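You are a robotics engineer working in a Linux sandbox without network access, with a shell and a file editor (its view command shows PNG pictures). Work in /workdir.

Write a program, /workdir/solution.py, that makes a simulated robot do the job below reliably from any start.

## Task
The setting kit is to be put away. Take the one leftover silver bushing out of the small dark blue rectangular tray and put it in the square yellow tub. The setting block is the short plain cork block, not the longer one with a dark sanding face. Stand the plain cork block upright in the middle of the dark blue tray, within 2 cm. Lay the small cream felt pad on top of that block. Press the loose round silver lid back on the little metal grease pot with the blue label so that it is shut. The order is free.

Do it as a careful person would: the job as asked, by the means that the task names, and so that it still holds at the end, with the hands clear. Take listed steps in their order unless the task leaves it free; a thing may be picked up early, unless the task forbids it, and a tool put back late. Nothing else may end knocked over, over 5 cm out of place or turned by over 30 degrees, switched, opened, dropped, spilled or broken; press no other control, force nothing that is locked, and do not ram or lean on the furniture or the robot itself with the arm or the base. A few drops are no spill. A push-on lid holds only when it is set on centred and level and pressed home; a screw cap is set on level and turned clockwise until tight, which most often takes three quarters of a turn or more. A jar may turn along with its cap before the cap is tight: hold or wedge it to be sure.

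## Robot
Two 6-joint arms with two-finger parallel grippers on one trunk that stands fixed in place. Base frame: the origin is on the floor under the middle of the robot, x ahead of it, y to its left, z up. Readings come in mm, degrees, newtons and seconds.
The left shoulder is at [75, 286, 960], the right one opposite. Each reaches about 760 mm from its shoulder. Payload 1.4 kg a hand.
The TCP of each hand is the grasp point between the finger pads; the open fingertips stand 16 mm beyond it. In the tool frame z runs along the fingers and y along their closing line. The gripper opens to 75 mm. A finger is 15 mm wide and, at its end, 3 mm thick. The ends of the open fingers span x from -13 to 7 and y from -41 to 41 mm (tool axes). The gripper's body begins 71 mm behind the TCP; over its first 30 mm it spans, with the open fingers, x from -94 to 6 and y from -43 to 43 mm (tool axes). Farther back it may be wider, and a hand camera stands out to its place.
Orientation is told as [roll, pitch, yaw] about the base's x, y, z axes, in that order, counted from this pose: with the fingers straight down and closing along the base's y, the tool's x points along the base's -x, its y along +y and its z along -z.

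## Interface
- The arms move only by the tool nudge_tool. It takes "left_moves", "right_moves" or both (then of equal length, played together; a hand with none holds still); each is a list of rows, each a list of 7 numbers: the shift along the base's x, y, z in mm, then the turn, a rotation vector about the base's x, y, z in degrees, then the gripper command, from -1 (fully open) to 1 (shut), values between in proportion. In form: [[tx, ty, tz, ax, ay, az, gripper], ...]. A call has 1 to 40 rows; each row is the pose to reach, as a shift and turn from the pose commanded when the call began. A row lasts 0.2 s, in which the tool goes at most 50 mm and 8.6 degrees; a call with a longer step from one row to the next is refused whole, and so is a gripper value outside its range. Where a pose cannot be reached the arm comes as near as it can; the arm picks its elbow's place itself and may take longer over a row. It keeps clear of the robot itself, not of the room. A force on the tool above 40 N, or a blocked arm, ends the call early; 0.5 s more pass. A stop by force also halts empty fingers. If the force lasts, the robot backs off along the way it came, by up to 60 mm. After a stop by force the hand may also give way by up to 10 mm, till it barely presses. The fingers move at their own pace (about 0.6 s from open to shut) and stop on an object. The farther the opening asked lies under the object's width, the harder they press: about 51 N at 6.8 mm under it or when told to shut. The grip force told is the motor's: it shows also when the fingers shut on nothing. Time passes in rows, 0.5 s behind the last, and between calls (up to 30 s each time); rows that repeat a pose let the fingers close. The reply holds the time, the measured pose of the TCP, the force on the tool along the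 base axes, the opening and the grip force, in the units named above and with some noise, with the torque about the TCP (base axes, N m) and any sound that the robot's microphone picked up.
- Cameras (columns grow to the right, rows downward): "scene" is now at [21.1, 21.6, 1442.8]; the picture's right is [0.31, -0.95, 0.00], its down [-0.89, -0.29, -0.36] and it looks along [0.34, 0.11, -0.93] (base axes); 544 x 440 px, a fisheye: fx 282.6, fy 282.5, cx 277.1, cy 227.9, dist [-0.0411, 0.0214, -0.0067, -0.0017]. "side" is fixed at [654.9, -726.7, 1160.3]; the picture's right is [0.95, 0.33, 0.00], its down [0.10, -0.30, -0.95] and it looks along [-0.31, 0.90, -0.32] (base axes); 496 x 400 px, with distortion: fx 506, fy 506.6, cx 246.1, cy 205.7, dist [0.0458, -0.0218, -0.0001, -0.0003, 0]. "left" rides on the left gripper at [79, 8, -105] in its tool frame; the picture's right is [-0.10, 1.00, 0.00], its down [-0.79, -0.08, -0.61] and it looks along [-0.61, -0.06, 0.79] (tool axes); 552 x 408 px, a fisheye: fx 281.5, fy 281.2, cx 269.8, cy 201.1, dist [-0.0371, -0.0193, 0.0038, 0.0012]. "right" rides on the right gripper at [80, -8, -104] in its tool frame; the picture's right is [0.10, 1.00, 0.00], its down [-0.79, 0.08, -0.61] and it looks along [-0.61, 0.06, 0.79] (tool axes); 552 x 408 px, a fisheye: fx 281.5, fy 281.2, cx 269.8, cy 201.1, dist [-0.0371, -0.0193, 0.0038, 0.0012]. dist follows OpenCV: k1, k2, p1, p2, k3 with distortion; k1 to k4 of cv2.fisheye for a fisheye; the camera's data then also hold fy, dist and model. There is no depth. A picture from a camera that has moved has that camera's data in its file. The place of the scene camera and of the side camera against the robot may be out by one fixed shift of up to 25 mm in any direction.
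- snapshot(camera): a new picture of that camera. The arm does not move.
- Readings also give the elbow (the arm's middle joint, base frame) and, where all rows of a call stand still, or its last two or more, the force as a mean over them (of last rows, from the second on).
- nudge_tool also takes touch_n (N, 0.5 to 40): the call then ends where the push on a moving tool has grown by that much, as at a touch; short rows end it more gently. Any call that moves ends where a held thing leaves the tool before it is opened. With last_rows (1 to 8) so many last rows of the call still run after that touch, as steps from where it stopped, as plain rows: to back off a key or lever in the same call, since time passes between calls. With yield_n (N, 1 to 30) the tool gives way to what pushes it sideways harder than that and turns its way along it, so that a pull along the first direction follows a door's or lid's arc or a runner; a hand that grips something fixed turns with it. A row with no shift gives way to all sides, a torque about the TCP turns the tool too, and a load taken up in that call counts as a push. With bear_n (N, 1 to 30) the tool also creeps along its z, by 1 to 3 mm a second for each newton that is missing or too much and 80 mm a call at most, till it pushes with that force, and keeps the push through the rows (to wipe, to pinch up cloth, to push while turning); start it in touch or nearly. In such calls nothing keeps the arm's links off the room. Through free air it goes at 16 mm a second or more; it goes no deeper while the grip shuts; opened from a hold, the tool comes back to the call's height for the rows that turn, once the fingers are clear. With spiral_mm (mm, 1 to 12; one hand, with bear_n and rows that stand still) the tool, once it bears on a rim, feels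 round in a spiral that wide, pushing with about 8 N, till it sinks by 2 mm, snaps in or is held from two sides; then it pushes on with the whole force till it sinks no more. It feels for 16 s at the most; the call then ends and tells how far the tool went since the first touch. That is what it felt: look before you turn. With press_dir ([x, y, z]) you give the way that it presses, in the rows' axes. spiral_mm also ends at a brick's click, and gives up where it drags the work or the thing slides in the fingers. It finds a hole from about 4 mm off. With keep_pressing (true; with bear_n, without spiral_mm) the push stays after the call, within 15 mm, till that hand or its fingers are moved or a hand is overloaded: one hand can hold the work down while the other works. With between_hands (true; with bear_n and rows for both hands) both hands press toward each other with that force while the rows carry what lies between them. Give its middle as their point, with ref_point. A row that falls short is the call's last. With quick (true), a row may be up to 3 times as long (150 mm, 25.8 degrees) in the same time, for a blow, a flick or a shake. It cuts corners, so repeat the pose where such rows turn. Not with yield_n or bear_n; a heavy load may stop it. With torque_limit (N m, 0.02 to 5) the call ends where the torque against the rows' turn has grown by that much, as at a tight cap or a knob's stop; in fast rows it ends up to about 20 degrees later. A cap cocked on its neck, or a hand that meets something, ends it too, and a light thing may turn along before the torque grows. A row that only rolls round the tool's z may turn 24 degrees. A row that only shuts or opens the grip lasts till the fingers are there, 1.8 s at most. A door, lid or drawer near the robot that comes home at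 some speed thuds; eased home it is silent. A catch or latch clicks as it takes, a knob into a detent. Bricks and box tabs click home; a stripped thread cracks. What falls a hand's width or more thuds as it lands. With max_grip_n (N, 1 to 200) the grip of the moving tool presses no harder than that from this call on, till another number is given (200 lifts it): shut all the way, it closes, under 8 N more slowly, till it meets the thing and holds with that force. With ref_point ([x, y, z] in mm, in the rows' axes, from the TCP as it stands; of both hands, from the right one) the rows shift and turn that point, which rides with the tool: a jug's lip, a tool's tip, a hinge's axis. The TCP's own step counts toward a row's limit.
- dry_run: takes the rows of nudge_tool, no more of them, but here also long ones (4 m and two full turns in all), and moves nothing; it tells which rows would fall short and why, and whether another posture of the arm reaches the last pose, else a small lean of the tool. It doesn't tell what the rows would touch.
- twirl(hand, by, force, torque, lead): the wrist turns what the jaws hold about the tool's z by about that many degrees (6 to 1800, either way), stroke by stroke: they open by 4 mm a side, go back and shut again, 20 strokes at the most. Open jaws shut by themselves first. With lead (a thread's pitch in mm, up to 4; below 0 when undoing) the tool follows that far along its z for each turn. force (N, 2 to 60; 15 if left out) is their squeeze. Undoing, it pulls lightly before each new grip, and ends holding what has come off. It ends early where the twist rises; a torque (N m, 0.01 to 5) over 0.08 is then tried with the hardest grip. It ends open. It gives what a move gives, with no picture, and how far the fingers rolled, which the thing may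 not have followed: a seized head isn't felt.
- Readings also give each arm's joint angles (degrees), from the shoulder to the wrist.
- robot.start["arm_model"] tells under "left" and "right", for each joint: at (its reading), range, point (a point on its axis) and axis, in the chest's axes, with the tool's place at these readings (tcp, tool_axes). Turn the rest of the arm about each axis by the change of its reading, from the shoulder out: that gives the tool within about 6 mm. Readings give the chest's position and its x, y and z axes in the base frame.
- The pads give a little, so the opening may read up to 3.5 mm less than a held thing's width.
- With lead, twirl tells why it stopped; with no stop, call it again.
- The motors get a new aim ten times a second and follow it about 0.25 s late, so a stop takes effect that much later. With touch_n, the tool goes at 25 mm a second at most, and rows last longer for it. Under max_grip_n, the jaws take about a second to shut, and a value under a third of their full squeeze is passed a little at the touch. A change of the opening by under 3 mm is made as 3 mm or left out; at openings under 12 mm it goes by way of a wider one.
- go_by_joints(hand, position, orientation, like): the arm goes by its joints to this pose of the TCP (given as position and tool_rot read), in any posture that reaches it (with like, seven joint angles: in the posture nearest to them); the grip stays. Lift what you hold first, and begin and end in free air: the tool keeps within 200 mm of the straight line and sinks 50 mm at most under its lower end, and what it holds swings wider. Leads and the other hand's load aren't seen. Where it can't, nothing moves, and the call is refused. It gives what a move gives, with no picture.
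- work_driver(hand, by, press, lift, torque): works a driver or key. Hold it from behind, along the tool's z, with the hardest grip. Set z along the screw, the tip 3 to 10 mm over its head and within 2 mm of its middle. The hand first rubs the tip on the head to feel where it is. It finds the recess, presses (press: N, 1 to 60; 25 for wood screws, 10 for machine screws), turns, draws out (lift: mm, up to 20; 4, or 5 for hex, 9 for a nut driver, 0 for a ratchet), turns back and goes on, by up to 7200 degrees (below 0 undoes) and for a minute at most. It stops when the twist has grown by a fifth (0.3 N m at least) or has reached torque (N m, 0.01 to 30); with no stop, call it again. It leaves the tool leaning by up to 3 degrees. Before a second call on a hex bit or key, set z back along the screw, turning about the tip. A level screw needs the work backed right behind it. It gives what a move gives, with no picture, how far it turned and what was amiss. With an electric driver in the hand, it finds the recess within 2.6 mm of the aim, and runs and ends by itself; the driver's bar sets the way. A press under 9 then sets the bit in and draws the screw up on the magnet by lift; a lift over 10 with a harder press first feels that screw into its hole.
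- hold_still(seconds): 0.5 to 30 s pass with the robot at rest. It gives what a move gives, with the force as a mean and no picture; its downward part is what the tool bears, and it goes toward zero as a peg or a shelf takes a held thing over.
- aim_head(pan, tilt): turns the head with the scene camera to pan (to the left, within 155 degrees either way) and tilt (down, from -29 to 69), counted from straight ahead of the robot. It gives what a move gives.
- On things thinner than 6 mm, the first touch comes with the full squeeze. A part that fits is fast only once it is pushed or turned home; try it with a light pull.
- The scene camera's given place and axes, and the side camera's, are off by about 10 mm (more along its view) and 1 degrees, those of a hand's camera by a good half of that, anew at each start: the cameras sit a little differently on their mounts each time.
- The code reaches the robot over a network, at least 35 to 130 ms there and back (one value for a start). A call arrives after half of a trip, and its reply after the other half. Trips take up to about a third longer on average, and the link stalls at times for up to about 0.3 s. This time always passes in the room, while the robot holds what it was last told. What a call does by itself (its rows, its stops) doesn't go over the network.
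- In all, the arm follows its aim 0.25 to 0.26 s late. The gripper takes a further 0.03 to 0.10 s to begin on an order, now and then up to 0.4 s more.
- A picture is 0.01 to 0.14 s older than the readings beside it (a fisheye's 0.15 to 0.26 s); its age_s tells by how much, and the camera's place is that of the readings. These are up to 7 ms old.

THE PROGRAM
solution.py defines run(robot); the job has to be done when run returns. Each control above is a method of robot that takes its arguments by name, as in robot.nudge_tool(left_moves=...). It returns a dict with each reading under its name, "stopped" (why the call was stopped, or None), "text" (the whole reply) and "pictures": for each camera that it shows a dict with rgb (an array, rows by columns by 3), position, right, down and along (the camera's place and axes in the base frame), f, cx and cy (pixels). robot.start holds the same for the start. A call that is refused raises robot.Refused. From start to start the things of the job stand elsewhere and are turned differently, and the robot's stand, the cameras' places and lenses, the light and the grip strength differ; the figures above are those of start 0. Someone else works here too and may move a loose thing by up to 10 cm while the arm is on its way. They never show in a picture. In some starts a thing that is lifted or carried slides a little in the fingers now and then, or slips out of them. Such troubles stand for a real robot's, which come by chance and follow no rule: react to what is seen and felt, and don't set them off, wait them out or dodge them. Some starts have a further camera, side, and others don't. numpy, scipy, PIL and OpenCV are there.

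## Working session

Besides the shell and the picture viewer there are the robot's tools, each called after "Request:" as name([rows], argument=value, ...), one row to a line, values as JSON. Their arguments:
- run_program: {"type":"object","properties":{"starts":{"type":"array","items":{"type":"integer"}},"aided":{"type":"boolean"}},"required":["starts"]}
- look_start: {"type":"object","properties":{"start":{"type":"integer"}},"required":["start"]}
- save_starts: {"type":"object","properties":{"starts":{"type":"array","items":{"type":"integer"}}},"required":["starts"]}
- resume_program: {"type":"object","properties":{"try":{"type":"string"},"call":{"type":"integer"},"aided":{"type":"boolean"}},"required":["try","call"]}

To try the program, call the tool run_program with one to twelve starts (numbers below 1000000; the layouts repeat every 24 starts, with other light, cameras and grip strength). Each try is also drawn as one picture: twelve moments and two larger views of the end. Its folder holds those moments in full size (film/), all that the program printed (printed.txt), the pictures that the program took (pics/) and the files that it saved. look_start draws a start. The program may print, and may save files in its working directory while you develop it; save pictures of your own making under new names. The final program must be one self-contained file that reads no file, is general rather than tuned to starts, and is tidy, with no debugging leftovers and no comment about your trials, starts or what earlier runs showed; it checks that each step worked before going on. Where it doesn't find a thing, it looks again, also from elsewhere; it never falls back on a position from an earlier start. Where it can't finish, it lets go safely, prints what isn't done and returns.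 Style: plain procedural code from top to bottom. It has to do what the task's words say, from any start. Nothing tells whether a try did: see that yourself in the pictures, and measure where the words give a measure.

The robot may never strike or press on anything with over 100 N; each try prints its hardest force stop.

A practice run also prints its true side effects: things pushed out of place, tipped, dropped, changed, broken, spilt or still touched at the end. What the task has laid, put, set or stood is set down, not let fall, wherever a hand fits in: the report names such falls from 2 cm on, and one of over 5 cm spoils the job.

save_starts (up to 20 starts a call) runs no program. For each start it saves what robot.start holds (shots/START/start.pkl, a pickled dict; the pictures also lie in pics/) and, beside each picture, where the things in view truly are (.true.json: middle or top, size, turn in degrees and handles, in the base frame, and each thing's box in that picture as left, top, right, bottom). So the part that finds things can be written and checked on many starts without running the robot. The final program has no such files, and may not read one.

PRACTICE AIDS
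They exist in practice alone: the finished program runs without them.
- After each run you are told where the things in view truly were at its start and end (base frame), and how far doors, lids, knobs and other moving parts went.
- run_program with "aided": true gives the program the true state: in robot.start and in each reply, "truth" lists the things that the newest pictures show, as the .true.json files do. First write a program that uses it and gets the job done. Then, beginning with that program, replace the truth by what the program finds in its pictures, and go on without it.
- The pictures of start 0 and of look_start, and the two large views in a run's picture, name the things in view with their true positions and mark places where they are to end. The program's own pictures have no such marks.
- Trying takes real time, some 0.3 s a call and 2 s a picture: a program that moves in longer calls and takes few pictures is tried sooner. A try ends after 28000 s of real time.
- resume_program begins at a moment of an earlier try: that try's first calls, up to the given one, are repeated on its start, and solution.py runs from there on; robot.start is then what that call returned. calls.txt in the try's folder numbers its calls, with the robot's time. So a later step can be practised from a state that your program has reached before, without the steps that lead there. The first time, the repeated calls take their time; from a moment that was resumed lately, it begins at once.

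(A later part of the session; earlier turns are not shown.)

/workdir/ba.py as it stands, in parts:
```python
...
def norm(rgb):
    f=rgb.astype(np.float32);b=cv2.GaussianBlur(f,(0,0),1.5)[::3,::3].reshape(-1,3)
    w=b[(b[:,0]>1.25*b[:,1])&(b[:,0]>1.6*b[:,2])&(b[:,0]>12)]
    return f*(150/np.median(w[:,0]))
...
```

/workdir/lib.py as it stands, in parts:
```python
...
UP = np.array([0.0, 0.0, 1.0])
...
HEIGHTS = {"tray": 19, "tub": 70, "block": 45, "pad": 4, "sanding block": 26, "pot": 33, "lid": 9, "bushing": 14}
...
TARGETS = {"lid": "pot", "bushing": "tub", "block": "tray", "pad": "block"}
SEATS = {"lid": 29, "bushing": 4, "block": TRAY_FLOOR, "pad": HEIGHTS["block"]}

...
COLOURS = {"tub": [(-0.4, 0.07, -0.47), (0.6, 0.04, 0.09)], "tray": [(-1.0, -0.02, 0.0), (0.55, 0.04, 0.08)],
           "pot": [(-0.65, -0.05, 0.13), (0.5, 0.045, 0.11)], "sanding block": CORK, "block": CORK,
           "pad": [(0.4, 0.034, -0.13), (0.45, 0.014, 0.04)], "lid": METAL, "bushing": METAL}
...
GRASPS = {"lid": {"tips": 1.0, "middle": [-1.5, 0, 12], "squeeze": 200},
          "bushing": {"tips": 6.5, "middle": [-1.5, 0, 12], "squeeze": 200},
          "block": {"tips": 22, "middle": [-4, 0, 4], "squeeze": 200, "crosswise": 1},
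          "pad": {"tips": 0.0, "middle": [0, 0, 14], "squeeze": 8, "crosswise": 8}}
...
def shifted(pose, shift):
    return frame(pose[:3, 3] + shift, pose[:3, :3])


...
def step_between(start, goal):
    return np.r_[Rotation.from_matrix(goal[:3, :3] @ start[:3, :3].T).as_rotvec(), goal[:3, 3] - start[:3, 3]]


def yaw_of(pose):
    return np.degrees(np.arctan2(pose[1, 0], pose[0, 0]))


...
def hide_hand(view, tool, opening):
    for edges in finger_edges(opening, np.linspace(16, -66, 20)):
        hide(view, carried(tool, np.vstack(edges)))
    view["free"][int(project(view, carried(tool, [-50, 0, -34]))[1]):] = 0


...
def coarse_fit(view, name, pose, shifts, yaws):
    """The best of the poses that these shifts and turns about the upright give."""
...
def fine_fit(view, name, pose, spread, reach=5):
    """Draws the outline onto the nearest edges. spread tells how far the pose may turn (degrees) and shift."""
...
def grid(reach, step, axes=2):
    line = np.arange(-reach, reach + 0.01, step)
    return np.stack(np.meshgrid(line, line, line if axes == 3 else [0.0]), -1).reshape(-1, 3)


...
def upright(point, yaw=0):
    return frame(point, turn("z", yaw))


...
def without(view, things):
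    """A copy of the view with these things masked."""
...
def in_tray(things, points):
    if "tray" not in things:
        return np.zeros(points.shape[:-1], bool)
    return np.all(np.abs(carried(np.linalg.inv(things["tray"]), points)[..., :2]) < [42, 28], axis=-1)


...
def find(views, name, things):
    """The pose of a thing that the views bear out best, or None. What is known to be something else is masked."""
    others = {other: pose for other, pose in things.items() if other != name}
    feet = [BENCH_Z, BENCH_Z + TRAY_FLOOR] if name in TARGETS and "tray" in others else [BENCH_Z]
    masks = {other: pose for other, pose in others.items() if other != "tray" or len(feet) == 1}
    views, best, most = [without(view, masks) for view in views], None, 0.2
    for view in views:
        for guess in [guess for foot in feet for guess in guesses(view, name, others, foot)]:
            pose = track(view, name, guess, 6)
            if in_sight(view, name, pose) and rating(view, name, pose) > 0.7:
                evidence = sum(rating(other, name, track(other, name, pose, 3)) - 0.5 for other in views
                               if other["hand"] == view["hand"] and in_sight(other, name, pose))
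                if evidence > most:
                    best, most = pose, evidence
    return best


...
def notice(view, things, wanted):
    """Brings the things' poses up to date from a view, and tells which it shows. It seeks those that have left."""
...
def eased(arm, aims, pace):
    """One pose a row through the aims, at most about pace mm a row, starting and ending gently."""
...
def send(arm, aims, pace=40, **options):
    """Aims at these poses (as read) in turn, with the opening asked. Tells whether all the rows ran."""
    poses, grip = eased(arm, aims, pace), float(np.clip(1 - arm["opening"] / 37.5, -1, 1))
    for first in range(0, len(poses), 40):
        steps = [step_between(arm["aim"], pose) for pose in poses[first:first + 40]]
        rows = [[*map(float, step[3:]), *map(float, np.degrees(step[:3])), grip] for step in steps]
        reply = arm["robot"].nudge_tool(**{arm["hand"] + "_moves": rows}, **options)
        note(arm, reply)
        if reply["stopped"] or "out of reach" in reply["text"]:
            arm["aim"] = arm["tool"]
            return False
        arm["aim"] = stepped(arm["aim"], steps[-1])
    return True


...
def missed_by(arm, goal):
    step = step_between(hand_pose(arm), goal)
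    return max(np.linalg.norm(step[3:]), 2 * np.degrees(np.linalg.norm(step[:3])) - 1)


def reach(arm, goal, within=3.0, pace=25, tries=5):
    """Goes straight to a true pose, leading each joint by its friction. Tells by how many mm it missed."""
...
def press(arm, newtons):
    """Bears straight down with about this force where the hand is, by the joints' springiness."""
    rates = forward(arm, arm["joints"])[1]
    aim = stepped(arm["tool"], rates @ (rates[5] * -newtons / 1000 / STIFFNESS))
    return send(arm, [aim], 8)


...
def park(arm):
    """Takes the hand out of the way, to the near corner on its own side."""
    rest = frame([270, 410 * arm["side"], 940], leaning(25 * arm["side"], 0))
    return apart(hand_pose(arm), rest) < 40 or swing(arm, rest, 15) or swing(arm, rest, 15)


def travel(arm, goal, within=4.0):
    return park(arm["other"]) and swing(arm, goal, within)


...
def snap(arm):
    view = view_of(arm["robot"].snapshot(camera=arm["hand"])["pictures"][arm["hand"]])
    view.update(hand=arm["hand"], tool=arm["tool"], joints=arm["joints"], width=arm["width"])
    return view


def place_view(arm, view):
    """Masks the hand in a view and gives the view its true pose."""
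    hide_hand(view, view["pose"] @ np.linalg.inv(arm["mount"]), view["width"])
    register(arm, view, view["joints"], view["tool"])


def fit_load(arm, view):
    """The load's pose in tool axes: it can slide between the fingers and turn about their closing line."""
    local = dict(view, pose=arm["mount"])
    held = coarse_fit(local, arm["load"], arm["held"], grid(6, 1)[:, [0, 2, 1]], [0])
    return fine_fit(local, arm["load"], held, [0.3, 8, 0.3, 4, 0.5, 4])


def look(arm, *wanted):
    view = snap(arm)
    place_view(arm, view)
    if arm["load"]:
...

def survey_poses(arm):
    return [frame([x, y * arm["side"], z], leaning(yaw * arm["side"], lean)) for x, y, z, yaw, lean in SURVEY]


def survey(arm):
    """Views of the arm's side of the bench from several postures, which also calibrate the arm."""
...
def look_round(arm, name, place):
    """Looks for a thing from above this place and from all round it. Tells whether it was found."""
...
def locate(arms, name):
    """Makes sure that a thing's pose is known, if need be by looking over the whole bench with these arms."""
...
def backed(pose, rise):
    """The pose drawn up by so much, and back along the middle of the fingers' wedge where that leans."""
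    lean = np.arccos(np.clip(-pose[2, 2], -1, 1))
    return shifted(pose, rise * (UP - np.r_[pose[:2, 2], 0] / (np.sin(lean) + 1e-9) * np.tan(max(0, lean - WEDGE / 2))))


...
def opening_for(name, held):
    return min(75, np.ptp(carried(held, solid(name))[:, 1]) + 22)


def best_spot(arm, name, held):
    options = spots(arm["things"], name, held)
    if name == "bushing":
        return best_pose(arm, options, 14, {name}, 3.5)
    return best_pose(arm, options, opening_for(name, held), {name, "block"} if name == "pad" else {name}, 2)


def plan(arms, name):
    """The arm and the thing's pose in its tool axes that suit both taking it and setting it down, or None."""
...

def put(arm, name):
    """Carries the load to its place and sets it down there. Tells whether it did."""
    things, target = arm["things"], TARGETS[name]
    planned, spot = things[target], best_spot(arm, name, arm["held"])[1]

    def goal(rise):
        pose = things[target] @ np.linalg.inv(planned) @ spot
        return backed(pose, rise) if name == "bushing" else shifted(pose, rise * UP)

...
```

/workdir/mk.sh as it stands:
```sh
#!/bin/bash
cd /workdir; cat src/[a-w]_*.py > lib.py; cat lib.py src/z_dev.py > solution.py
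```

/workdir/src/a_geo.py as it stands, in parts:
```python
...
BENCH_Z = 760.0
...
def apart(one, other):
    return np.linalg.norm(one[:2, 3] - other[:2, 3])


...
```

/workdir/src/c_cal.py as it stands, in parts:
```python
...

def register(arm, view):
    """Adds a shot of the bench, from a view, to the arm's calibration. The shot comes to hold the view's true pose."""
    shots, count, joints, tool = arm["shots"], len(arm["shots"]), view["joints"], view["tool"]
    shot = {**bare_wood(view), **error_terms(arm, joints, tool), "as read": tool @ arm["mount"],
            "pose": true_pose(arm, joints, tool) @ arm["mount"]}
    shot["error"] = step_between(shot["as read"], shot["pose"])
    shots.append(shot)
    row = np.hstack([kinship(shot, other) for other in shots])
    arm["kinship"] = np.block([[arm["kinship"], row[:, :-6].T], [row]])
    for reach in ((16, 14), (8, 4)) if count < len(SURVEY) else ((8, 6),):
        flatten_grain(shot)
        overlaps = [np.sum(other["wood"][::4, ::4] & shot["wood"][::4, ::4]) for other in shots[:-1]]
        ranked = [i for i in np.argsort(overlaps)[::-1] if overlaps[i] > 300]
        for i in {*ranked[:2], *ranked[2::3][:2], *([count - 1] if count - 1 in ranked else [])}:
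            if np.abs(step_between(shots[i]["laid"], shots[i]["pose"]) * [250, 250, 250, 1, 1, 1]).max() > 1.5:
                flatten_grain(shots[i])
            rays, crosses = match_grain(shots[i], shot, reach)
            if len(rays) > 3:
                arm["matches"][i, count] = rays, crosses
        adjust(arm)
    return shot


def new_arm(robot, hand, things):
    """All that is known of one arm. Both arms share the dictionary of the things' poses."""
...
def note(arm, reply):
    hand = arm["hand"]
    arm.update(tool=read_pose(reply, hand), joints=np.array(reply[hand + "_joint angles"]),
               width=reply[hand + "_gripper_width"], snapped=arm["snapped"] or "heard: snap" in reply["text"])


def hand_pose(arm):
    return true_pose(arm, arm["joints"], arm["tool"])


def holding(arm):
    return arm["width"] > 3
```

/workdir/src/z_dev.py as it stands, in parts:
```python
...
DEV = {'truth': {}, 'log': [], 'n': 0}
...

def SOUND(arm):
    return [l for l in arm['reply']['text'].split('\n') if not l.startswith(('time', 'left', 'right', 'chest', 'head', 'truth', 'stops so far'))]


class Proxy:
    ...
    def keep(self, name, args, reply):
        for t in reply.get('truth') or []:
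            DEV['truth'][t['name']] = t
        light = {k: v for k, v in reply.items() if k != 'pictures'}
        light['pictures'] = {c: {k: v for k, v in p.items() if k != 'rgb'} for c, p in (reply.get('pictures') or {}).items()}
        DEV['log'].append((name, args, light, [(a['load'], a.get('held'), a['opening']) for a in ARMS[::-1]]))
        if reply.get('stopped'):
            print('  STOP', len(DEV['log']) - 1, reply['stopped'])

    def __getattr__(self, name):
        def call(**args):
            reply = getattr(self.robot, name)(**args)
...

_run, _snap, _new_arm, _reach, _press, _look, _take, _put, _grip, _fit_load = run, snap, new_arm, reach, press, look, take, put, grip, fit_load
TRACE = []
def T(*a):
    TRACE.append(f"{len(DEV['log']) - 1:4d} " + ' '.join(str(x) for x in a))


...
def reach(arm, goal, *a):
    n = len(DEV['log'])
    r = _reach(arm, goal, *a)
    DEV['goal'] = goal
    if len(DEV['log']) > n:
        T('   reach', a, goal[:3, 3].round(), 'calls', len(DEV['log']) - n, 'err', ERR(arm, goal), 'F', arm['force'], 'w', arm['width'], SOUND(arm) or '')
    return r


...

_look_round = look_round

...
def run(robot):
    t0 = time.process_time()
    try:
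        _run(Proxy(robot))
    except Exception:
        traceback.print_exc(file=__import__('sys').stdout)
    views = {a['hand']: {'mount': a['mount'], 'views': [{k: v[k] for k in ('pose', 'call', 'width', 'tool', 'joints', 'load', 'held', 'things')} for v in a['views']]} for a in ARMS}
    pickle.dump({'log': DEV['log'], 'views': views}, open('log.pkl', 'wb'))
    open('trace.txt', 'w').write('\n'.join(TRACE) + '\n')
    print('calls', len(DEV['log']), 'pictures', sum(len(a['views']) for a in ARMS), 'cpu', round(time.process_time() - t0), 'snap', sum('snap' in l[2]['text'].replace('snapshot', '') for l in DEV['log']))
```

```bash
cd /workdir; python - <<'EOF'
def sub(f,a,b):
    s=open(f).read(); assert s.count(a)==1,(f,a,s.count(a)); open(f,'w').write(s.replace(a,b))
sub('src/c_cal.py','"heard: snap" in reply["text"]','"snap" in str(reply.get("heard"))')
f='src/f_look.py'
s=open(f).read()
i,j=s.index('def place_view'),s.index('def survey_poses')
s=s[:i]+'''def place_view(arm, view):
    """Masks the hand in a view and adds the view to the calibration."""
    hide_hand(view, view["pose"] @ np.linalg.inv(arm["mount"]), view["width"])
    return register(arm, view)


def look(arm, *wanted):
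    """Takes a picture from where the hand is, and tells which things it shows."""
    view = snap(arm)
    view["pose"] = place_view(arm, view)["pose"]
    if arm["load"]:
        view = without(view, {arm["load"]: hand_pose(arm) @ arm["held"]})
    return notice(view, arm["things"], wanted)


'''+s[j:]
s=s.replace('''    for view in views:
        place_view(arm, view)
    return views
''','''    shots = [place_view(arm, view) for view in views]
    return [dict(view, pose=shot["pose"]) for view, shot in zip(views, shots)]


def take_stock(arms):
    """Surveys the bench with both arms and notes where the things are."""
    views, things = [view for arm in arms for view in survey(arm)], arms[0]["things"]
    for name in COLOURS:
        pose = find(views, name, things)
        if pose is not None:
            things[name] = pose
''')
open(f,'w').write(s)
sub('src/e_move.py','''    """Aims at these poses (as read) in turn, with the opening asked. Tells whether all the rows ran."""
    poses, grip = eased(arm, aims, pace), float(np.clip(1 - arm["opening"] / 37.5, -1, 1))
    for first in range(0, len(poses), 40):
''','''    """Aims at these poses (as read) in turn, with the opening asked. Tells whether all the rows ran.

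    A hand that has lost its load stays where it is.
    """
    poses, grip = eased(arm, aims, pace), float(np.clip(1 - arm["opening"] / 37.5, -1, 1))
    for first in range(0, len(poses), 40):
        if arm["load"] and not holding(arm):
            return False
''')
EOF
cat > src/h_job.py <<'EOF'
# ---------------------------------------------------------------- taking and setting down

def near(pose, other, within):
    step = step_between(pose, other)
    return np.linalg.norm(step[3:]) < within and np.linalg.norm(step[:3]) < 0.2


def stayed(arm, name, planned):
    """Tells whether a thing shows about where it was when the move was planned. If it doesn't show, seeks it."""
    things = arm["things"]
    if name in look(arm, name):
        return near(planned, things[name], 15)
    if not look_round(arm, name, planned[:3, 3]):
        del things[name]
    return False


def in_place(things, name, within):
    target = TARGETS[name]
    return name in things and target in things and np.linalg.norm(
        things[name][:3, 3] - things[target][:3, 3] - SEATS[name] * UP) < within


def let_go(arm, opening):
    """Opens the fingers and draws the hand back up, clear of what it held."""
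    arm["load"] = None
    grip(arm, opening, max_grip_n=200)
    goal = backed(hand_pose(arm), 65)
    return any(reach(arm, goal, 8, pace, 3) < 15 for pace in (15, 8, 8))


def take(arm, name, held):
    """Picks a thing up, checking on the way down that it is still there. Tells whether the fingers shut on it."""
    things, planned = arm["things"], arm["things"][name]
    clear, opening = HEIGHTS[name] - GRASPS[name]["tips"], opening_for(name, held)

    def grasp(rise):
        return shifted(things[name] @ np.linalg.inv(held), rise * UP)

    arm["opening"] = opening
    if not travel(arm, grasp(60)) or not stayed(arm, name, planned):
        return False
    if reach(arm, grasp(clear + 9), 2) > 6 or not stayed(arm, name, planned):
        return False
    if reach(arm, grasp(clear + 4), 2, 8) > 5 or reach(arm, grasp(0), 1.0, 6, 4) > 5:
        return False
    if name == "pad":
        press(arm, 4)
        press(arm, 2)
    grip(arm, 0, max_grip_n=GRASPS[name]["squeeze"])
    if not holding(arm) or arm["width"] > opening - 12:
        let_go(arm, opening)
        return False
    arm.update({"load": name, "held": np.linalg.inv(hand_pose(arm)) @ things.pop(name), "taken at": hand_pose(arm)})
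    arm["held"][1, 3] = 0
    reach(arm, shifted(hand_pose(arm), 30 * UP), 8, 12)
    return True


def fetch(arms, name):
    """The arm that has taken the thing, or None. An arm that finds it elsewhere than expected follows it."""
    arm = None
    for _ in range(4):
        if not (locate(arms, TARGETS[name]) and locate(arms, name)):
            break
        choice = (arm and plan([arm], name)) or plan(arms, name)
        if choice is None:
            break
        arm, held = choice
        if take(arm, name, held):
            return arm
    return None


def seat_lid(arm, goal):
    """Lowers the lid onto the pot and presses till it snaps home. Tells whether it did."""
    arm["snapped"] = False
    reach(arm, shifted(goal, 6 * UP), 0.7, 4, 8)
    reach(arm, shifted(goal, 1 * UP), 0.7, 3, 2)
    for force in (3, 6, 9, 12, 15, 18, 21):
        if not arm["snapped"]:
            press(arm, force)
    press(arm, 1)
    return arm["snapped"]


def set_down(arm, goal):
    """Lowers the load till it bears on what is under it. Tells whether it came down where it should."""
    reach(arm, shifted(goal, -UP), 1.5, 6, 3)
    press(arm, 4)
    press(arm, 1)
    return missed_by(arm, goal) < 10


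def release(arm):
    let_go(arm, 14 if arm["load"] == "bushing" else opening_for(arm["load"], arm["held"]))


def deliver(arm, name):
    """Carries the load to its place and lowers it there. Tells whether it may be let go."""
    things, target = arm["things"], TARGETS[name]
    planned, spot = things[target], best_spot(arm, name, arm["held"])[1]

    def goal(rise):
        pose = things[target] @ np.linalg.inv(planned) @ spot
        return backed(pose, rise) if name == "bushing" else shifted(pose, rise * UP)

    if spot is None or not travel(arm, goal({"bushing": 75, "pad": 60}.get(name, 40))):
        return False
    if not holding(arm) or not stayed(arm, target, planned) or (name == "pad" and not in_place(things, "block", 30)):
        return False
    if reach(arm, goal(50 if name == "bushing" else 15), 2, 12) > 6 or not holding(arm):
        return False
    look(arm)
    if not near(planned, things[target], 15):
        return False
    if name == "lid":
        return seat_lid(arm, goal(0))
    if name == "bushing":
        return reach(arm, goal(15), 3, 8, 3) < 10 and reach(arm, goal(0), 3, 8, 3) < 12 and holding(arm)
    return set_down(arm, goal(0)) and holding(arm)


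def leave(arm, name):
    """Lets the load go in its place. Tells whether it has come to rest there."""
    things, pose = arm["things"], hand_pose(arm) @ arm["held"]
    release(arm)
    if name != "bushing":
        things[name] = upright([*pose[:2, 3], things[TARGETS[name]][2, 3] + SEATS[name]], yaw_of(pose))
    if name in ("block", "pad"):
        stayed(arm, name, things[name])
        return in_place(things, name, 14)
    return True


def give_up_load(arm):
    """Puts the load back where it was taken, and looks where it is now, or where it has fallen."""
    name = arm["load"]
    if holding(arm) and travel(arm, shifted(arm["taken at"], 30 * UP)):
        set_down(arm, arm["taken at"])
    place = hand_pose(arm)[:3, 3]
    release(arm)
    look_round(arm, name, place)


def attempt(arms, name):
    """One try at taking a thing and putting it in its place. Tells whether it is there."""
    arm = fetch(arms, name)
    if arm is None:
        return False
    for _ in range(3):
        if holding(arm) and locate([arm], TARGETS[name]) and deliver(arm, name):
            return leave(arm, name)
    give_up_load(arm)
    return False


def run(robot):
    things, done, tries = {}, set(), dict.fromkeys(TARGETS, 0)
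    arms = [new_arm(robot, hand, things) for hand in ("right", "left")]
    arms[0]["other"], arms[1]["other"] = arms[1], arms[0]
    take_stock(arms)
    while True:
        if not in_place(things, "block", 30) and "pad" not in done:
            done.discard("block")
        ready = [name for name in TARGETS if name not in done and tries[name] < 5 and done >= NEEDS[name]]
        if not ready:
            break
        tries[ready[0]] += 1
        if attempt(arms, ready[0]):
            done.add(ready[0])
    for arm in arms:
        park(arm)
    for name in TARGETS:
        if name not in done:
            print(f"not done: the {name} is not in its place at the {TARGETS[name]}")
EOF
python - <<'EOF'
def sub(f,a,b):
    s=open(f).read(); assert s.count(a)==1,(f,a,s.count(a)); open(f,'w').write(s.replace(a,b))
sub('/workdir/src/a_geo.py','SEATS = {','NEEDS = {"lid": set(), "bushing": set(), "block": {"bushing"}, "pad": {"block"}}\nSEATS = {')
f='/workdir/src/z_dev.py'
s=open(f).read()
s=s.replace("_take, _put, _grip, _fit_load = run, snap, new_arm, reach, press, look, take, put, grip, fit_load","_take, _put, _grip, _register, _leave = run, snap, new_arm, reach, press, look, take, deliver, grip, register, leave")
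i,j=s.index('def fit_load'),s.index('_look_round =')
s=s[:i]+'''def register(arm, view):
    shot = _register(arm, view)
    shot.update({k: view[k] for k in ('call', 'width', 'tool', 'load', 'held', 'things')})
    if view['load']:
        local = dict(view, pose=arm["mount"])
        held = coarse_fit(local, arm["load"], arm["held"], grid(6, 1)[:, [0, 2, 1]], [0])
        r = fine_fit(local, arm["load"], held, [0.3, 8, 0.3, 4, 0.5, 4])
        T('   load', step_between(arm['held'], r['pose']) * [57, 57, 57, 1, 1, 1], 'support %.2f shown %.2f miss %.2f' % (r['support'], r['shown'], r['miss']))
    return shot


def leave(arm, name):
    r = _leave(arm, name)
    T('LEFT', name, r)
    if not r:
        print('leave failed', name, len(DEV['log']), end='; ')
    return r


'''+s[j:]
s=s.replace("def put(arm","def deliver(arm").replace("a['views']]}","a['shots']]}").replace("len(a['views'])","len(a['shots'])")
s=s.replace("arm['force']","FORCE(arm)").replace("arm['reply']['text']","DEV['log'][-1][2]['text']")
s=s.replace("def SOUND(arm):","def FORCE(arm):\n    return np.array(DEV['log'][-1][2].get(arm['hand'] + '_ft_force'))\n\n\ndef SOUND(arm):")
s=s.replace("'snap', sum(","'MB', __import__('resource').getrusage(0).ru_maxrss // 1024, 'snap', sum(")
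s=s.replace("""            print('  STOP', len(DEV['log']) - 1, reply['stopped'])
""","""            print('  STOP', len(DEV['log']) - 1, reply['stopped'])
        if reply.get('heard'):
            print('heard', reply['heard'], len(DEV['log']) - 1, end='; ')
""")
open(f,'w').write(s)
EOF
./mk.sh; python -c "import solution"; grep -n "views\b" lib.py | head -30; cat t_cal.py | head -30
```

```text
555:def find(views, name, things):
556:    """The pose of a thing that the views bear out best, or None. What is known to be something else is masked."""
560:    views, best, most = [without(view, masks) for view in views], None, 0.2
561:    for view in views:
565:                evidence = sum(rating(other, name, track(other, name, pose, 3)) - 0.5 for other in views
799:    views = [snap(arm) for pose in survey_poses(arm) if travel(arm, pose, 15)]
800:    mounts = [camera_mount(view, view["tool"]) for view in views]
802:    shots = [place_view(arm, view) for view in views]
803:    return [dict(view, pose=shot["pose"]) for view, shot in zip(views, shots)]
808:    views, things = [view for arm in arms for view in survey(arm)], arms[0]["things"]
810:        pose = find(views, name, things)
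import pickle,sys,time,numpy as np
from lib import *
from tools_truth import truth
np.set_printoptions(precision=2,suppress=True,linewidth=200)
NM={'tray':'bit tray','tub':'parts tub','block':'plain cork block','pad':'felt pad','pot':'grease pot','lid':'lid','bushing':'tuner bushing','sanding block':'sanding block'}
def tpose(T,n):
    t=T[NM[n]];return frame([*t['centre'][:2],t['foot_top_z'][0]],turn('z',t['yaw']+(90 if n=='block' else 0)))
if __name__=='__main__':
  for run in map(int,sys.argv[1:]):
    L=pickle.load(open(f'runs/004_start{run}/log.pkl','rb'));T=truth(run);out={}
    for h in('right','left'):
        arm=new_arm(L[0][1],h);S=[]
        for t,r,_ in L:
            if 'left_position' in r: last=r
            if t==h: S.append((view_of(r['pictures'][h]),last))
        t0=time.time()
        ms=[camera_mount(v,read_pose(r,h)) for v,r in S[::3]]
        nom=np.linalg.inv(read_pose(S[0][1],h))@S[0][0]['pose']
        st=np.array([step_between(nom,m) for m,_ in ms]);print(run,h,np.median(st,0)*[57,57,57,1,1,1],st.std(0)*[57,57,57,1,1,1],np.array([s for _,s in ms]),(time.time()-t0)/9)
        arm['mount']=stepped(nom,np.median(st,0));t0=time.time();pe=[]
        for v,r in S:
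            tool=read_pose(r,h);hide_hand(v,v['pose']@np.linalg.inv(arm['mount']),75)
            pred=true_pose(arm,r[h+'_joint angles'],tool)
            register(arm,v,r[h+'_joint angles'],tool);v['pred']=pred;v['first']=v['pose']@np.linalg.inv(arm['mount'])
        print('  time',(time.time()-t0)/27)
        f=lambda k:np.array([step_between(v[k],v['pose']@np.linalg.inv(arm['mount']))*[57,57,57,1,1,1] for v in arm['views']])
        print('  first-vs-final',*f('first')[[1,2,4,8,16]])
        d=np.array([step_between(v['pred'],v['first'])*[57,57,57,1,1,1] for v in arm['views']]);print('  pred rms',np.sqrt((d[6:]**2).mean(0)),np.abs(d[6:]).max(0))
        for n in('tray','tub','block','pad','pot','lid','bushing'):
            R=[]
```

```bash
cd /workdir; python - <<'EOF'
def sub(f,a,b):
    s=open(f).read(); assert s.count(a)==1,(f,a,s.count(a)); open(f,'w').write(s.replace(a,b))
sub('src/a_geo.py','NEEDS = {"lid": set(), "bushing": set(), "block": {"bushing"}, "pad": {"block"}}\n','')
h='src/h_job.py'
sub(h,'''def let_go(arm, opening):
    """Opens the fingers and draws the hand back up, clear of what it held."""
    arm["load"] = None
    grip(arm, opening, max_grip_n=200)
    goal = backed(hand_pose(arm), 65)
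    return any(reach(arm, goal, 8, pace, 3) < 15 for pace in (15, 8, 8))
''','''def withdraw(arm):
    goal = backed(hand_pose(arm), 65)
    return any(reach(arm, goal, 8, pace, 3) < 15 for pace in (15, 8, 8))


def let_go(arm, opening):
    """Opens the fingers and draws the hand back up, clear of what it held."""
    arm["load"] = None
    grip(arm, opening, max_grip_n=200)
    withdraw(arm)
''')
sub(h,'''        return reach(arm, goal(15), 3, 8, 3) < 10 and reach(arm, goal(0), 3, 8, 3) < 12 and holding(arm)
''','''        lowered = reach(arm, goal(15), 3, 8, 3) < 10 and reach(arm, goal(0), 3, 8, 3) < 12
        return lowered or (not holding(arm) and apart(hand_pose(arm), things["tub"]) < 22)
''')
sub(h,'''            return leave(arm, name)
    give_up''','''            return leave(arm, name)
        if hand_pose(arm)[2, 3] < BENCH_Z + 90:
            withdraw(arm)
    give_up''')
sub(h,'''        ready = [name for name in TARGETS if name not in done and tries[name] < 5 and done >= NEEDS[name]]
''','''        waiting = {"block": "bushing" in things and in_tray(things, things["bushing"][:3, 3]), "pad": "block" not in done}
        ready = [name for name in TARGETS if name not in done and tries[name] < 5 and not waiting.get(name)]
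''')
EOF
./mk.sh; python -c "import solution"; (for i in $(seq 1 150); do echo $(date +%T) $(free -m | awk '/Mem/{print $3}') $(ps -eo rss,comm | grep -c python); sleep 10; done > /tmp/mem.txt &)
```

```text
(no output)
```

Request:
run_program(starts=[15,16,18,19,20,21,24,25], aided=true)

```text
start 15: the program ran to its end; ended at 277 s after 133 calls; force stops 0; side effects: none; picture: runs/012_start15/film.png
truly, at the start (base frame, mm): tuner bushing middle [385.0, -37.0, 775.0], turned 124.0 degrees; parts tub middle [624.0, -259.0, 795.0], turned -2.0 degrees; plain cork block middle [425.0, -307.0, 782.0], turned -37.0 degrees; bit tray middle [376.0, -28.0, 769.0], turned 62.0 degrees; felt pad middle [560.0, -116.0, 762.0], turned -124.0 degrees; grease pot middle [528.0, 187.0, 776.0], turned 31.0 degrees; lid middle [470.0, 180.0, 765.0], turned -90.0 degrees; guitar pick middle [631.0, 258.0, 761.0], turned 60.0 degrees; guitar pick middle [633.0, 384.0, 761.0], turned -40.0 degrees; guitar pick middle [659.0, 328.0, 761.0], turned 10.0 degrees; guitar pick middle [648.0, 441.0, 761.0], turned -90.0 degrees
truly, at the end (base frame, mm): tuner bushing middle [641.0, -242.0, 769.0], turned -136.0 degrees; parts tub middle [624.0, -259.0, 795.0], turned -2.0 degrees; plain cork block middle [378.0, -19.0, 790.0], turned -30.0 degrees; bit tray middle [379.0, -19.0, 769.0], turned 61.0 degrees; felt pad middle [377.0, -20.0, 815.0], turned -118.0 degrees; grease pot middle [527.0, 188.0, 776.0], turned 31.0 degrees; lid middle [527.0, 188.0, 792.0], turned -91.0 degrees; guitar pick middle [633.0, 384.0, 761.0], turned -40.0 degrees; guitar pick middle [648.0, 441.0, 761.0], turned -90.0 degrees; guitar pick middle [631.0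, 258.0, 761.0], turned 60.0 degrees; guitar pick middle [659.0, 328.0, 761.0], turned 10.0 degrees; sanding block middle [670.0, -380.0, 773.0], turned -20.0 degrees
heard snap 56; calls 134 pictures 30 cpu 31 MB 311 snap 1

start 16: the program ran to its end; ended at 322 s after 142 calls; force stops 0; side effects: none; picture: runs/012_start16/film.png
truly, at the start (base frame, mm): tuner bushing middle [300.0, 27.0, 775.0], turned -164.0 degrees; parts tub middle [567.0, -163.0, 795.0], turned 152.0 degrees; plain cork block middle [348.0, -158.0, 782.0], turned -8.0 degrees; bit tray middle [289.0, 22.0, 769.0], turned 134.0 degrees; felt pad middle [416.0, -157.0, 762.0], turned 179.0 degrees; grease pot middle [512.0, 60.0, 776.0], turned -72.0 degrees; lid middle [420.0, 230.0, 765.0], turned -90.0 degrees; sanding block middle [620.0, -330.0, 773.0], turned -20.0 degrees
truly, at the end (base frame, mm): tuner bushing middle [568.0, -163.0, 769.0], turned 9.0 degrees; parts tub middle [567.0, -163.0, 795.0], turned 152.0 degrees; plain cork block middle [290.0, 24.0, 790.0], turned 45.0 degrees; bit tray middle [289.0, 22.0, 769.0], turned 134.0 degrees; felt pad middle [287.0, 27.0, 815.0], turned -36.0 degrees; grease pot middle [513.0, 60.0, 776.0], turned -72.0 degrees; guitar pick middle [583.0, 434.0, 761.0], turned -40.0 degrees; guitar pick middle [581.0, 308.0, 761.0], turned 60.0 degrees; guitar pick middle [598.0, 491.0, 761.0], turned -90.0 degrees; guitar pick middle [609.0, 378.0, 761.0], turned 10.0 degrees; cross screwdriver middle [600.0, -560.0, 775.0], turned -82.0 degrees; sanding block middle [620.0, -330.0, 773.0], turned -20.0 degrees; flat screwdriver middle [655.0, -560.0, 775.0], turned -86.0 degrees; guitar jack plug middle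 [680.0, 428.0, 767.0], turned 177.0 degrees
heard snap 50; round bushing True 58; calls 143 pictures 32 cpu 34 MB 309 snap 1

start 18: the program ran to its end; ended at 299 s after 141 calls; force stops 0; side effects: none; picture: runs/012_start18/film.png
truly, at the start (base frame, mm): tuner bushing middle [477.0, -67.0, 775.0], turned -21.0 degrees; parts tub middle [618.0, -236.0, 795.0], turned 106.0 degrees; plain cork block middle [363.0, -207.0, 782.0], turned -124.0 degrees; bit tray middle [489.0, -69.0, 769.0], turned -83.0 degrees; felt pad middle [562.0, -346.0, 762.0], turned 170.0 degrees; grease pot middle [401.0, 113.0, 776.0], turned 133.0 degrees; lid middle [470.0, 130.0, 765.0], turned -90.0 degrees
truly, at the end (base frame, mm): tuner bushing middle [618.0, -252.0, 769.0], turned -13.0 degrees; parts tub middle [618.0, -236.0, 795.0], turned 106.0 degrees; plain cork block middle [486.0, -70.0, 790.0], turned -173.0 degrees; bit tray middle [489.0, -69.0, 769.0], turned -83.0 degrees; felt pad middle [486.0, -70.0, 815.0], turned -77.0 degrees; grease pot middle [400.0, 114.0, 776.0], turned 133.0 degrees; lid middle [400.0, 114.0, 792.0], turned -90.0 degrees; guitar pick middle [633.0, 334.0, 761.0], turned -40.0 degrees; guitar pick middle [648.0, 391.0, 761.0], turned -90.0 degrees; sanding block middle [670.0, -430.0, 773.0], turned -20.0 degrees; guitar pick middle [659.0, 278.0, 761.0], turned 10.0 degrees; guitar pick middle [631.0, 208.0, 761.0], turned 60.0 degrees
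truly, parts that move: guitar bass knob turns from 0 (shut) to 300 (open) degrees: 300 at the start, 300 to 300 on the way, 300 at the end; amp volume knob turns from 0 (shut) to 300 (open) degrees: 0 at the start, 0 to 0 on the way, 0 at the end; amp tone knob turns from 0 (shut) to 300 (open) degrees: 150 at the start, 150 to 150 on the way, 150 at the end; amp power switch turns from -24 (shut) to 24 (open) degrees: -24 at the start, -24 to -24 on the way, -24 at the end
heard snap 54; calls 142 pictures 30 cpu 28 MB 309 snap 1

start 19: the program ran to its end; ended at 288 s after 130 calls; force stops 0; side effects: none; picture: runs/012_start19/film.png
truly, at the start (base frame, mm): tuner bushing middle [400.0, -72.0, 775.0], turned -41.0 degrees; parts tub middle [596.0, -259.0, 795.0], turned -74.0 degrees; plain cork block middle [329.0, -159.0, 782.0], turned -21.0 degrees; bit tray middle [411.0, -78.0, 769.0], turned -103.0 degrees; felt pad middle [476.0, -247.0, 762.0], turned -52.0 degrees; grease pot middle [459.0, 26.0, 776.0], turned 162.0 degrees; lid middle [470.0, 180.0, 765.0], turned -90.0 degrees
truly, at the end (base frame, mm): tuner bushing middle [597.0, -259.0, 771.0], turned -8.0 degrees; parts tub middle [596.0, -259.0, 795.0], turned -74.0 degrees; plain cork block middle [410.0, -79.0, 790.0], turned -13.0 degrees; bit tray middle [411.0, -78.0, 769.0], turned -103.0 degrees; felt pad middle [410.0, -78.0, 815.0], turned 83.0 degrees; grease pot middle [458.0, 26.0, 776.0], turned 162.0 degrees; guitar pick middle [648.0, 441.0, 761.0], turned -90.0 degrees; guitar pick middle [631.0, 258.0, 761.0], turned 60.0 degrees; sanding block middle [670.0, -380.0, 773.0], turned -20.0 degrees; guitar pick middle [659.0, 328.0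, 761.0], turned 10.0 degrees
heard snap 53; calls 131 pictures 30 cpu 37 MB 311 snap 1

start 20: the program ran to its end; ended at 307 s after 141 calls; force stops 0; side effects: none; picture: runs/012_start20/film.png
truly, at the start (base frame, mm): tuner bushing middle [523.0, -86.0, 775.0], turned 76.0 degrees; parts tub middle [564.0, -222.0, 795.0], turned 39.0 degrees; plain cork block middle [366.0, -293.0, 782.0], turned -119.0 degrees; bit tray middle [524.0, -73.0, 769.0], turned 14.0 degrees; felt pad middle [541.0, -348.0, 762.0], turned 46.0 degrees; grease pot middle [486.0, 76.0, 776.0], turned -7.0 degrees; lid middle [470.0, 130.0, 765.0], turned -90.0 degrees; guitar pick middle [633.0, 334.0, 761.0], turned -40.0 degrees; guitar pick middle [631.0, 208.0, 761.0], turned 60.0 degrees; sanding block middle [670.0, -430.0, 773.0], turned -20.0 degrees; guitar pick middle [659.0, 278.0, 761.0], turned 10.0 degrees; guitar pick middle [648.0, 391.0, 761.0], turned -90.0 degrees
truly, at the end (base frame, mm): tuner bushing middle [569.0, -220.0, 769.0], turned -167.0 degrees; parts tub middle [564.0, -222.0, 795.0], turned 39.0 degrees; plain cork block middle [524.0, -74.0, 790.0], turned -76.0 degrees; bit tray middle [524.0, -74.0, 769.0], turned 14.0 degrees; felt pad middle [529.0, -72.0, 815.0], turned 18.0 degrees; grease pot middle [486.0, 76.0, 776.0], turned -7.0 degrees; guitar pick middle [633.0, 334.0, 761.0], turned -40.0 degrees; guitar pick middle [648.0, 391.0, 761.0], turned -90.0 degrees; lid middle [486.0, 76.0, 792.0], turned -75.0 degrees; sanding block middle [670.0, -430.0, 773.0], turned -20.0 degrees; guitar pick middle [659.0, 278.0, 761.0], turned 10.0 degrees; guitar pick middle [631.0, 208.0, 761.0], turned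 60.0 degrees
truly, parts that move: guitar bass knob turns from 0 (shut) to 300 (open) degrees: 300 at the start, 300 to 300 on the way, 300 at the end
heard snap 53; calls 142 pictures 30 cpu 40 MB 312 snap 1

start 21: the program ran to its end; ended at 286 s after 134 calls; force stops 0; side effects: none; picture: runs/012_start21/film.png
truly, at the start (base frame, mm): tuner bushing middle [363.0, -52.0, 775.0], turned -13.0 degrees; parts tub middle [612.0, -176.0, 795.0], turned -12.0 degrees; plain cork block middle [475.0, -248.0, 782.0], turned -58.0 degrees; bit tray middle [376.0, -53.0, 769.0], turned -75.0 degrees; felt pad middle [451.0, -164.0, 762.0], turned -83.0 degrees; grease pot middle [465.0, 124.0, 776.0], turned 157.0 degrees; lid middle [470.0, 180.0, 765.0], turned -90.0 degrees; guitar pick middle [631.0, 258.0, 761.0], turned 60.0 degrees; guitar pick middle [633.0, 384.0, 761.0], turned -40.0 degrees; guitar pick middle [659.0, 328.0, 761.0], turned 10.0 degrees
truly, at the end (base frame, mm): tuner bushing middle [604.0, -172.0, 769.0], turned -150.0 degrees; parts tub middle [612.0, -176.0, 795.0], turned -12.0 degrees; plain cork block middle [376.0, -53.0, 790.0], turned 4.0 degrees; bit tray middle [376.0, -53.0, 769.0], turned -75.0 degrees; felt pad middle [375.0, -53.0, 815.0], turned -86.0 degrees; grease pot middle [464.0, 124.0, 776.0], turned 157.0 degrees; lid middle [464.0, 124.0, 792.0], turned -45.0 degrees; guitar pick middle [633.0, 384.0, 761.0], turned -40.0 degrees; guitar pick middle [648.0, 441.0, 761.0], turned -90.0 degrees; guitar pick middle [631.0, 258.0, 761.0], turned 60.0 degrees; sanding block middle [670.0, -380.0, 773.0], turned -20.0 degrees; guitar pick middle [659.0, 328.0, 761.0], turned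 10.0 degrees
truly, parts that move: amp tone knob turns from 0 (shut) to 300 (open) degrees: 150 at the start, 150 to 150 on the way, 150 at the end
heard snap 50; calls 135 pictures 30 cpu 40 MB 310 snap 1

start 24: the program ran to its end; ended at 308 s after 143 calls; force stops 0; side effects: none; picture: runs/012_start24/film.png
truly, at the start (base frame, mm): tuner bushing middle [498.0, -19.0, 775.0], turned 31.0 degrees; parts tub middle [641.0, -211.0, 795.0], turned 121.0 degrees; plain cork block middle [469.0, -215.0, 782.0], turned -32.0 degrees; bit tray middle [508.0, -11.0, 769.0], turned -31.0 degrees; felt pad middle [420.0, -91.0, 762.0], turned -6.0 degrees; grease pot middle [420.0, 121.0, 776.0], turned 113.0 degrees; lid middle [470.0, 230.0, 765.0], turned -90.0 degrees
truly, at the end (base frame, mm): tuner bushing middle [651.0, -206.0, 771.0], turned 4.0 degrees; parts tub middle [640.0, -213.0, 795.0], turned 121.0 degrees; plain cork block middle [507.0, -12.0, 790.0], turned 58.0 degrees; bit tray middle [508.0, -11.0, 769.0], turned -31.0 degrees; felt pad middle [509.0, -13.0, 815.0], turned -27.0 degrees; grease pot middle [420.0, 121.0, 776.0], turned 113.0 degrees; lid middle [420.0, 121.0, 792.0], turned -106.0 degrees; cross screwdriver middle [650.0, -560.0, 775.0], turned -82.0 degrees; sanding block middle [670.0, -330.0, 773.0], turned -20.0 degrees
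heard snap 59; round bushing True 66; calls 144 pictures 31 cpu 29 MB 310 snap 1

start 25: the program ran to its end; ended at 298 s after 140 calls; force stops 0; side effects: none; picture: runs/012_start25/film.png
truly, at the start (base frame, mm): tuner bushing middle [373.0, -116.0, 775.0], turned 6.0 degrees; parts tub middle [591.0, -209.0, 795.0], turned 146.0 degrees; plain cork block middle [391.0, -210.0, 782.0], turned -130.0 degrees; bit tray middle [385.0, -112.0, 769.0], turned -56.0 degrees; felt pad middle [433.0, -307.0, 762.0], turned 104.0 degrees; grease pot middle [488.0, 90.0, 776.0], turned -68.0 degrees; lid middle [420.0, 130.0, 765.0], turned -90.0 degrees; guitar pick middle [583.0, 334.0, 761.0], turned -40.0 degrees; guitar pick middle [581.0, 208.0, 761.0], turned 60.0 degrees; guitar pick middle [609.0, 278.0, 761.0], turned 10.0 degrees; guitar pick middle [598.0, 391.0, 761.0], turned -90.0 degrees; sanding block middle [620.0, -430.0, 773.0], turned -20.0 degrees
truly, at the end (base frame, mm): tuner bushing middle [597.0, -210.0, 771.0], turned -55.0 degrees; parts tub middle [591.0, -209.0, 795.0], turned 146.0 degrees; plain cork block middle [383.0, -111.0, 790.0], turned -146.0 degrees; bit tray middle [385.0, -112.0, 769.0], turned -56.0 degrees; felt pad middle [383.0, -111.0, 815.0], turned 130.0 degrees; grease pot middle [417.0, 62.0, 776.0], turned -73.0 degrees; guitar pick middle [583.0, 334.0, 761.0], turned -40.0 degrees; guitar pick middle [598.0, 391.0, 761.0], turned -90.0 degrees; sanding block middle [620.0, -430.0, 773.0], turned -20.0 degrees; guitar pick middle [609.0, 278.0, 761.0], turned 10.0 degrees; lid middle [417.0, 62.0, 792.0], turned -90.0 degrees; guitar pick middle [581.0, 208.0, 761.0], turned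 60.0 degrees; cross screwdriver middle [600.0, -660.0, 775.0], turned -82.0 degrees
truly, parts that move: guitar bass knob turns from 0 (shut) to 300 (open) degrees: 300 at the start, 300 to 300 on the way, 300 at the end; amp tone knob turns from 0 (shut) to 300 (open) degrees: 150 at the start, 150 to 150 on the way, 150 at the end
put failed lid 42; heard snap 59; calls 141 pictures 31 cpu 33 MB 310 snap 1
```

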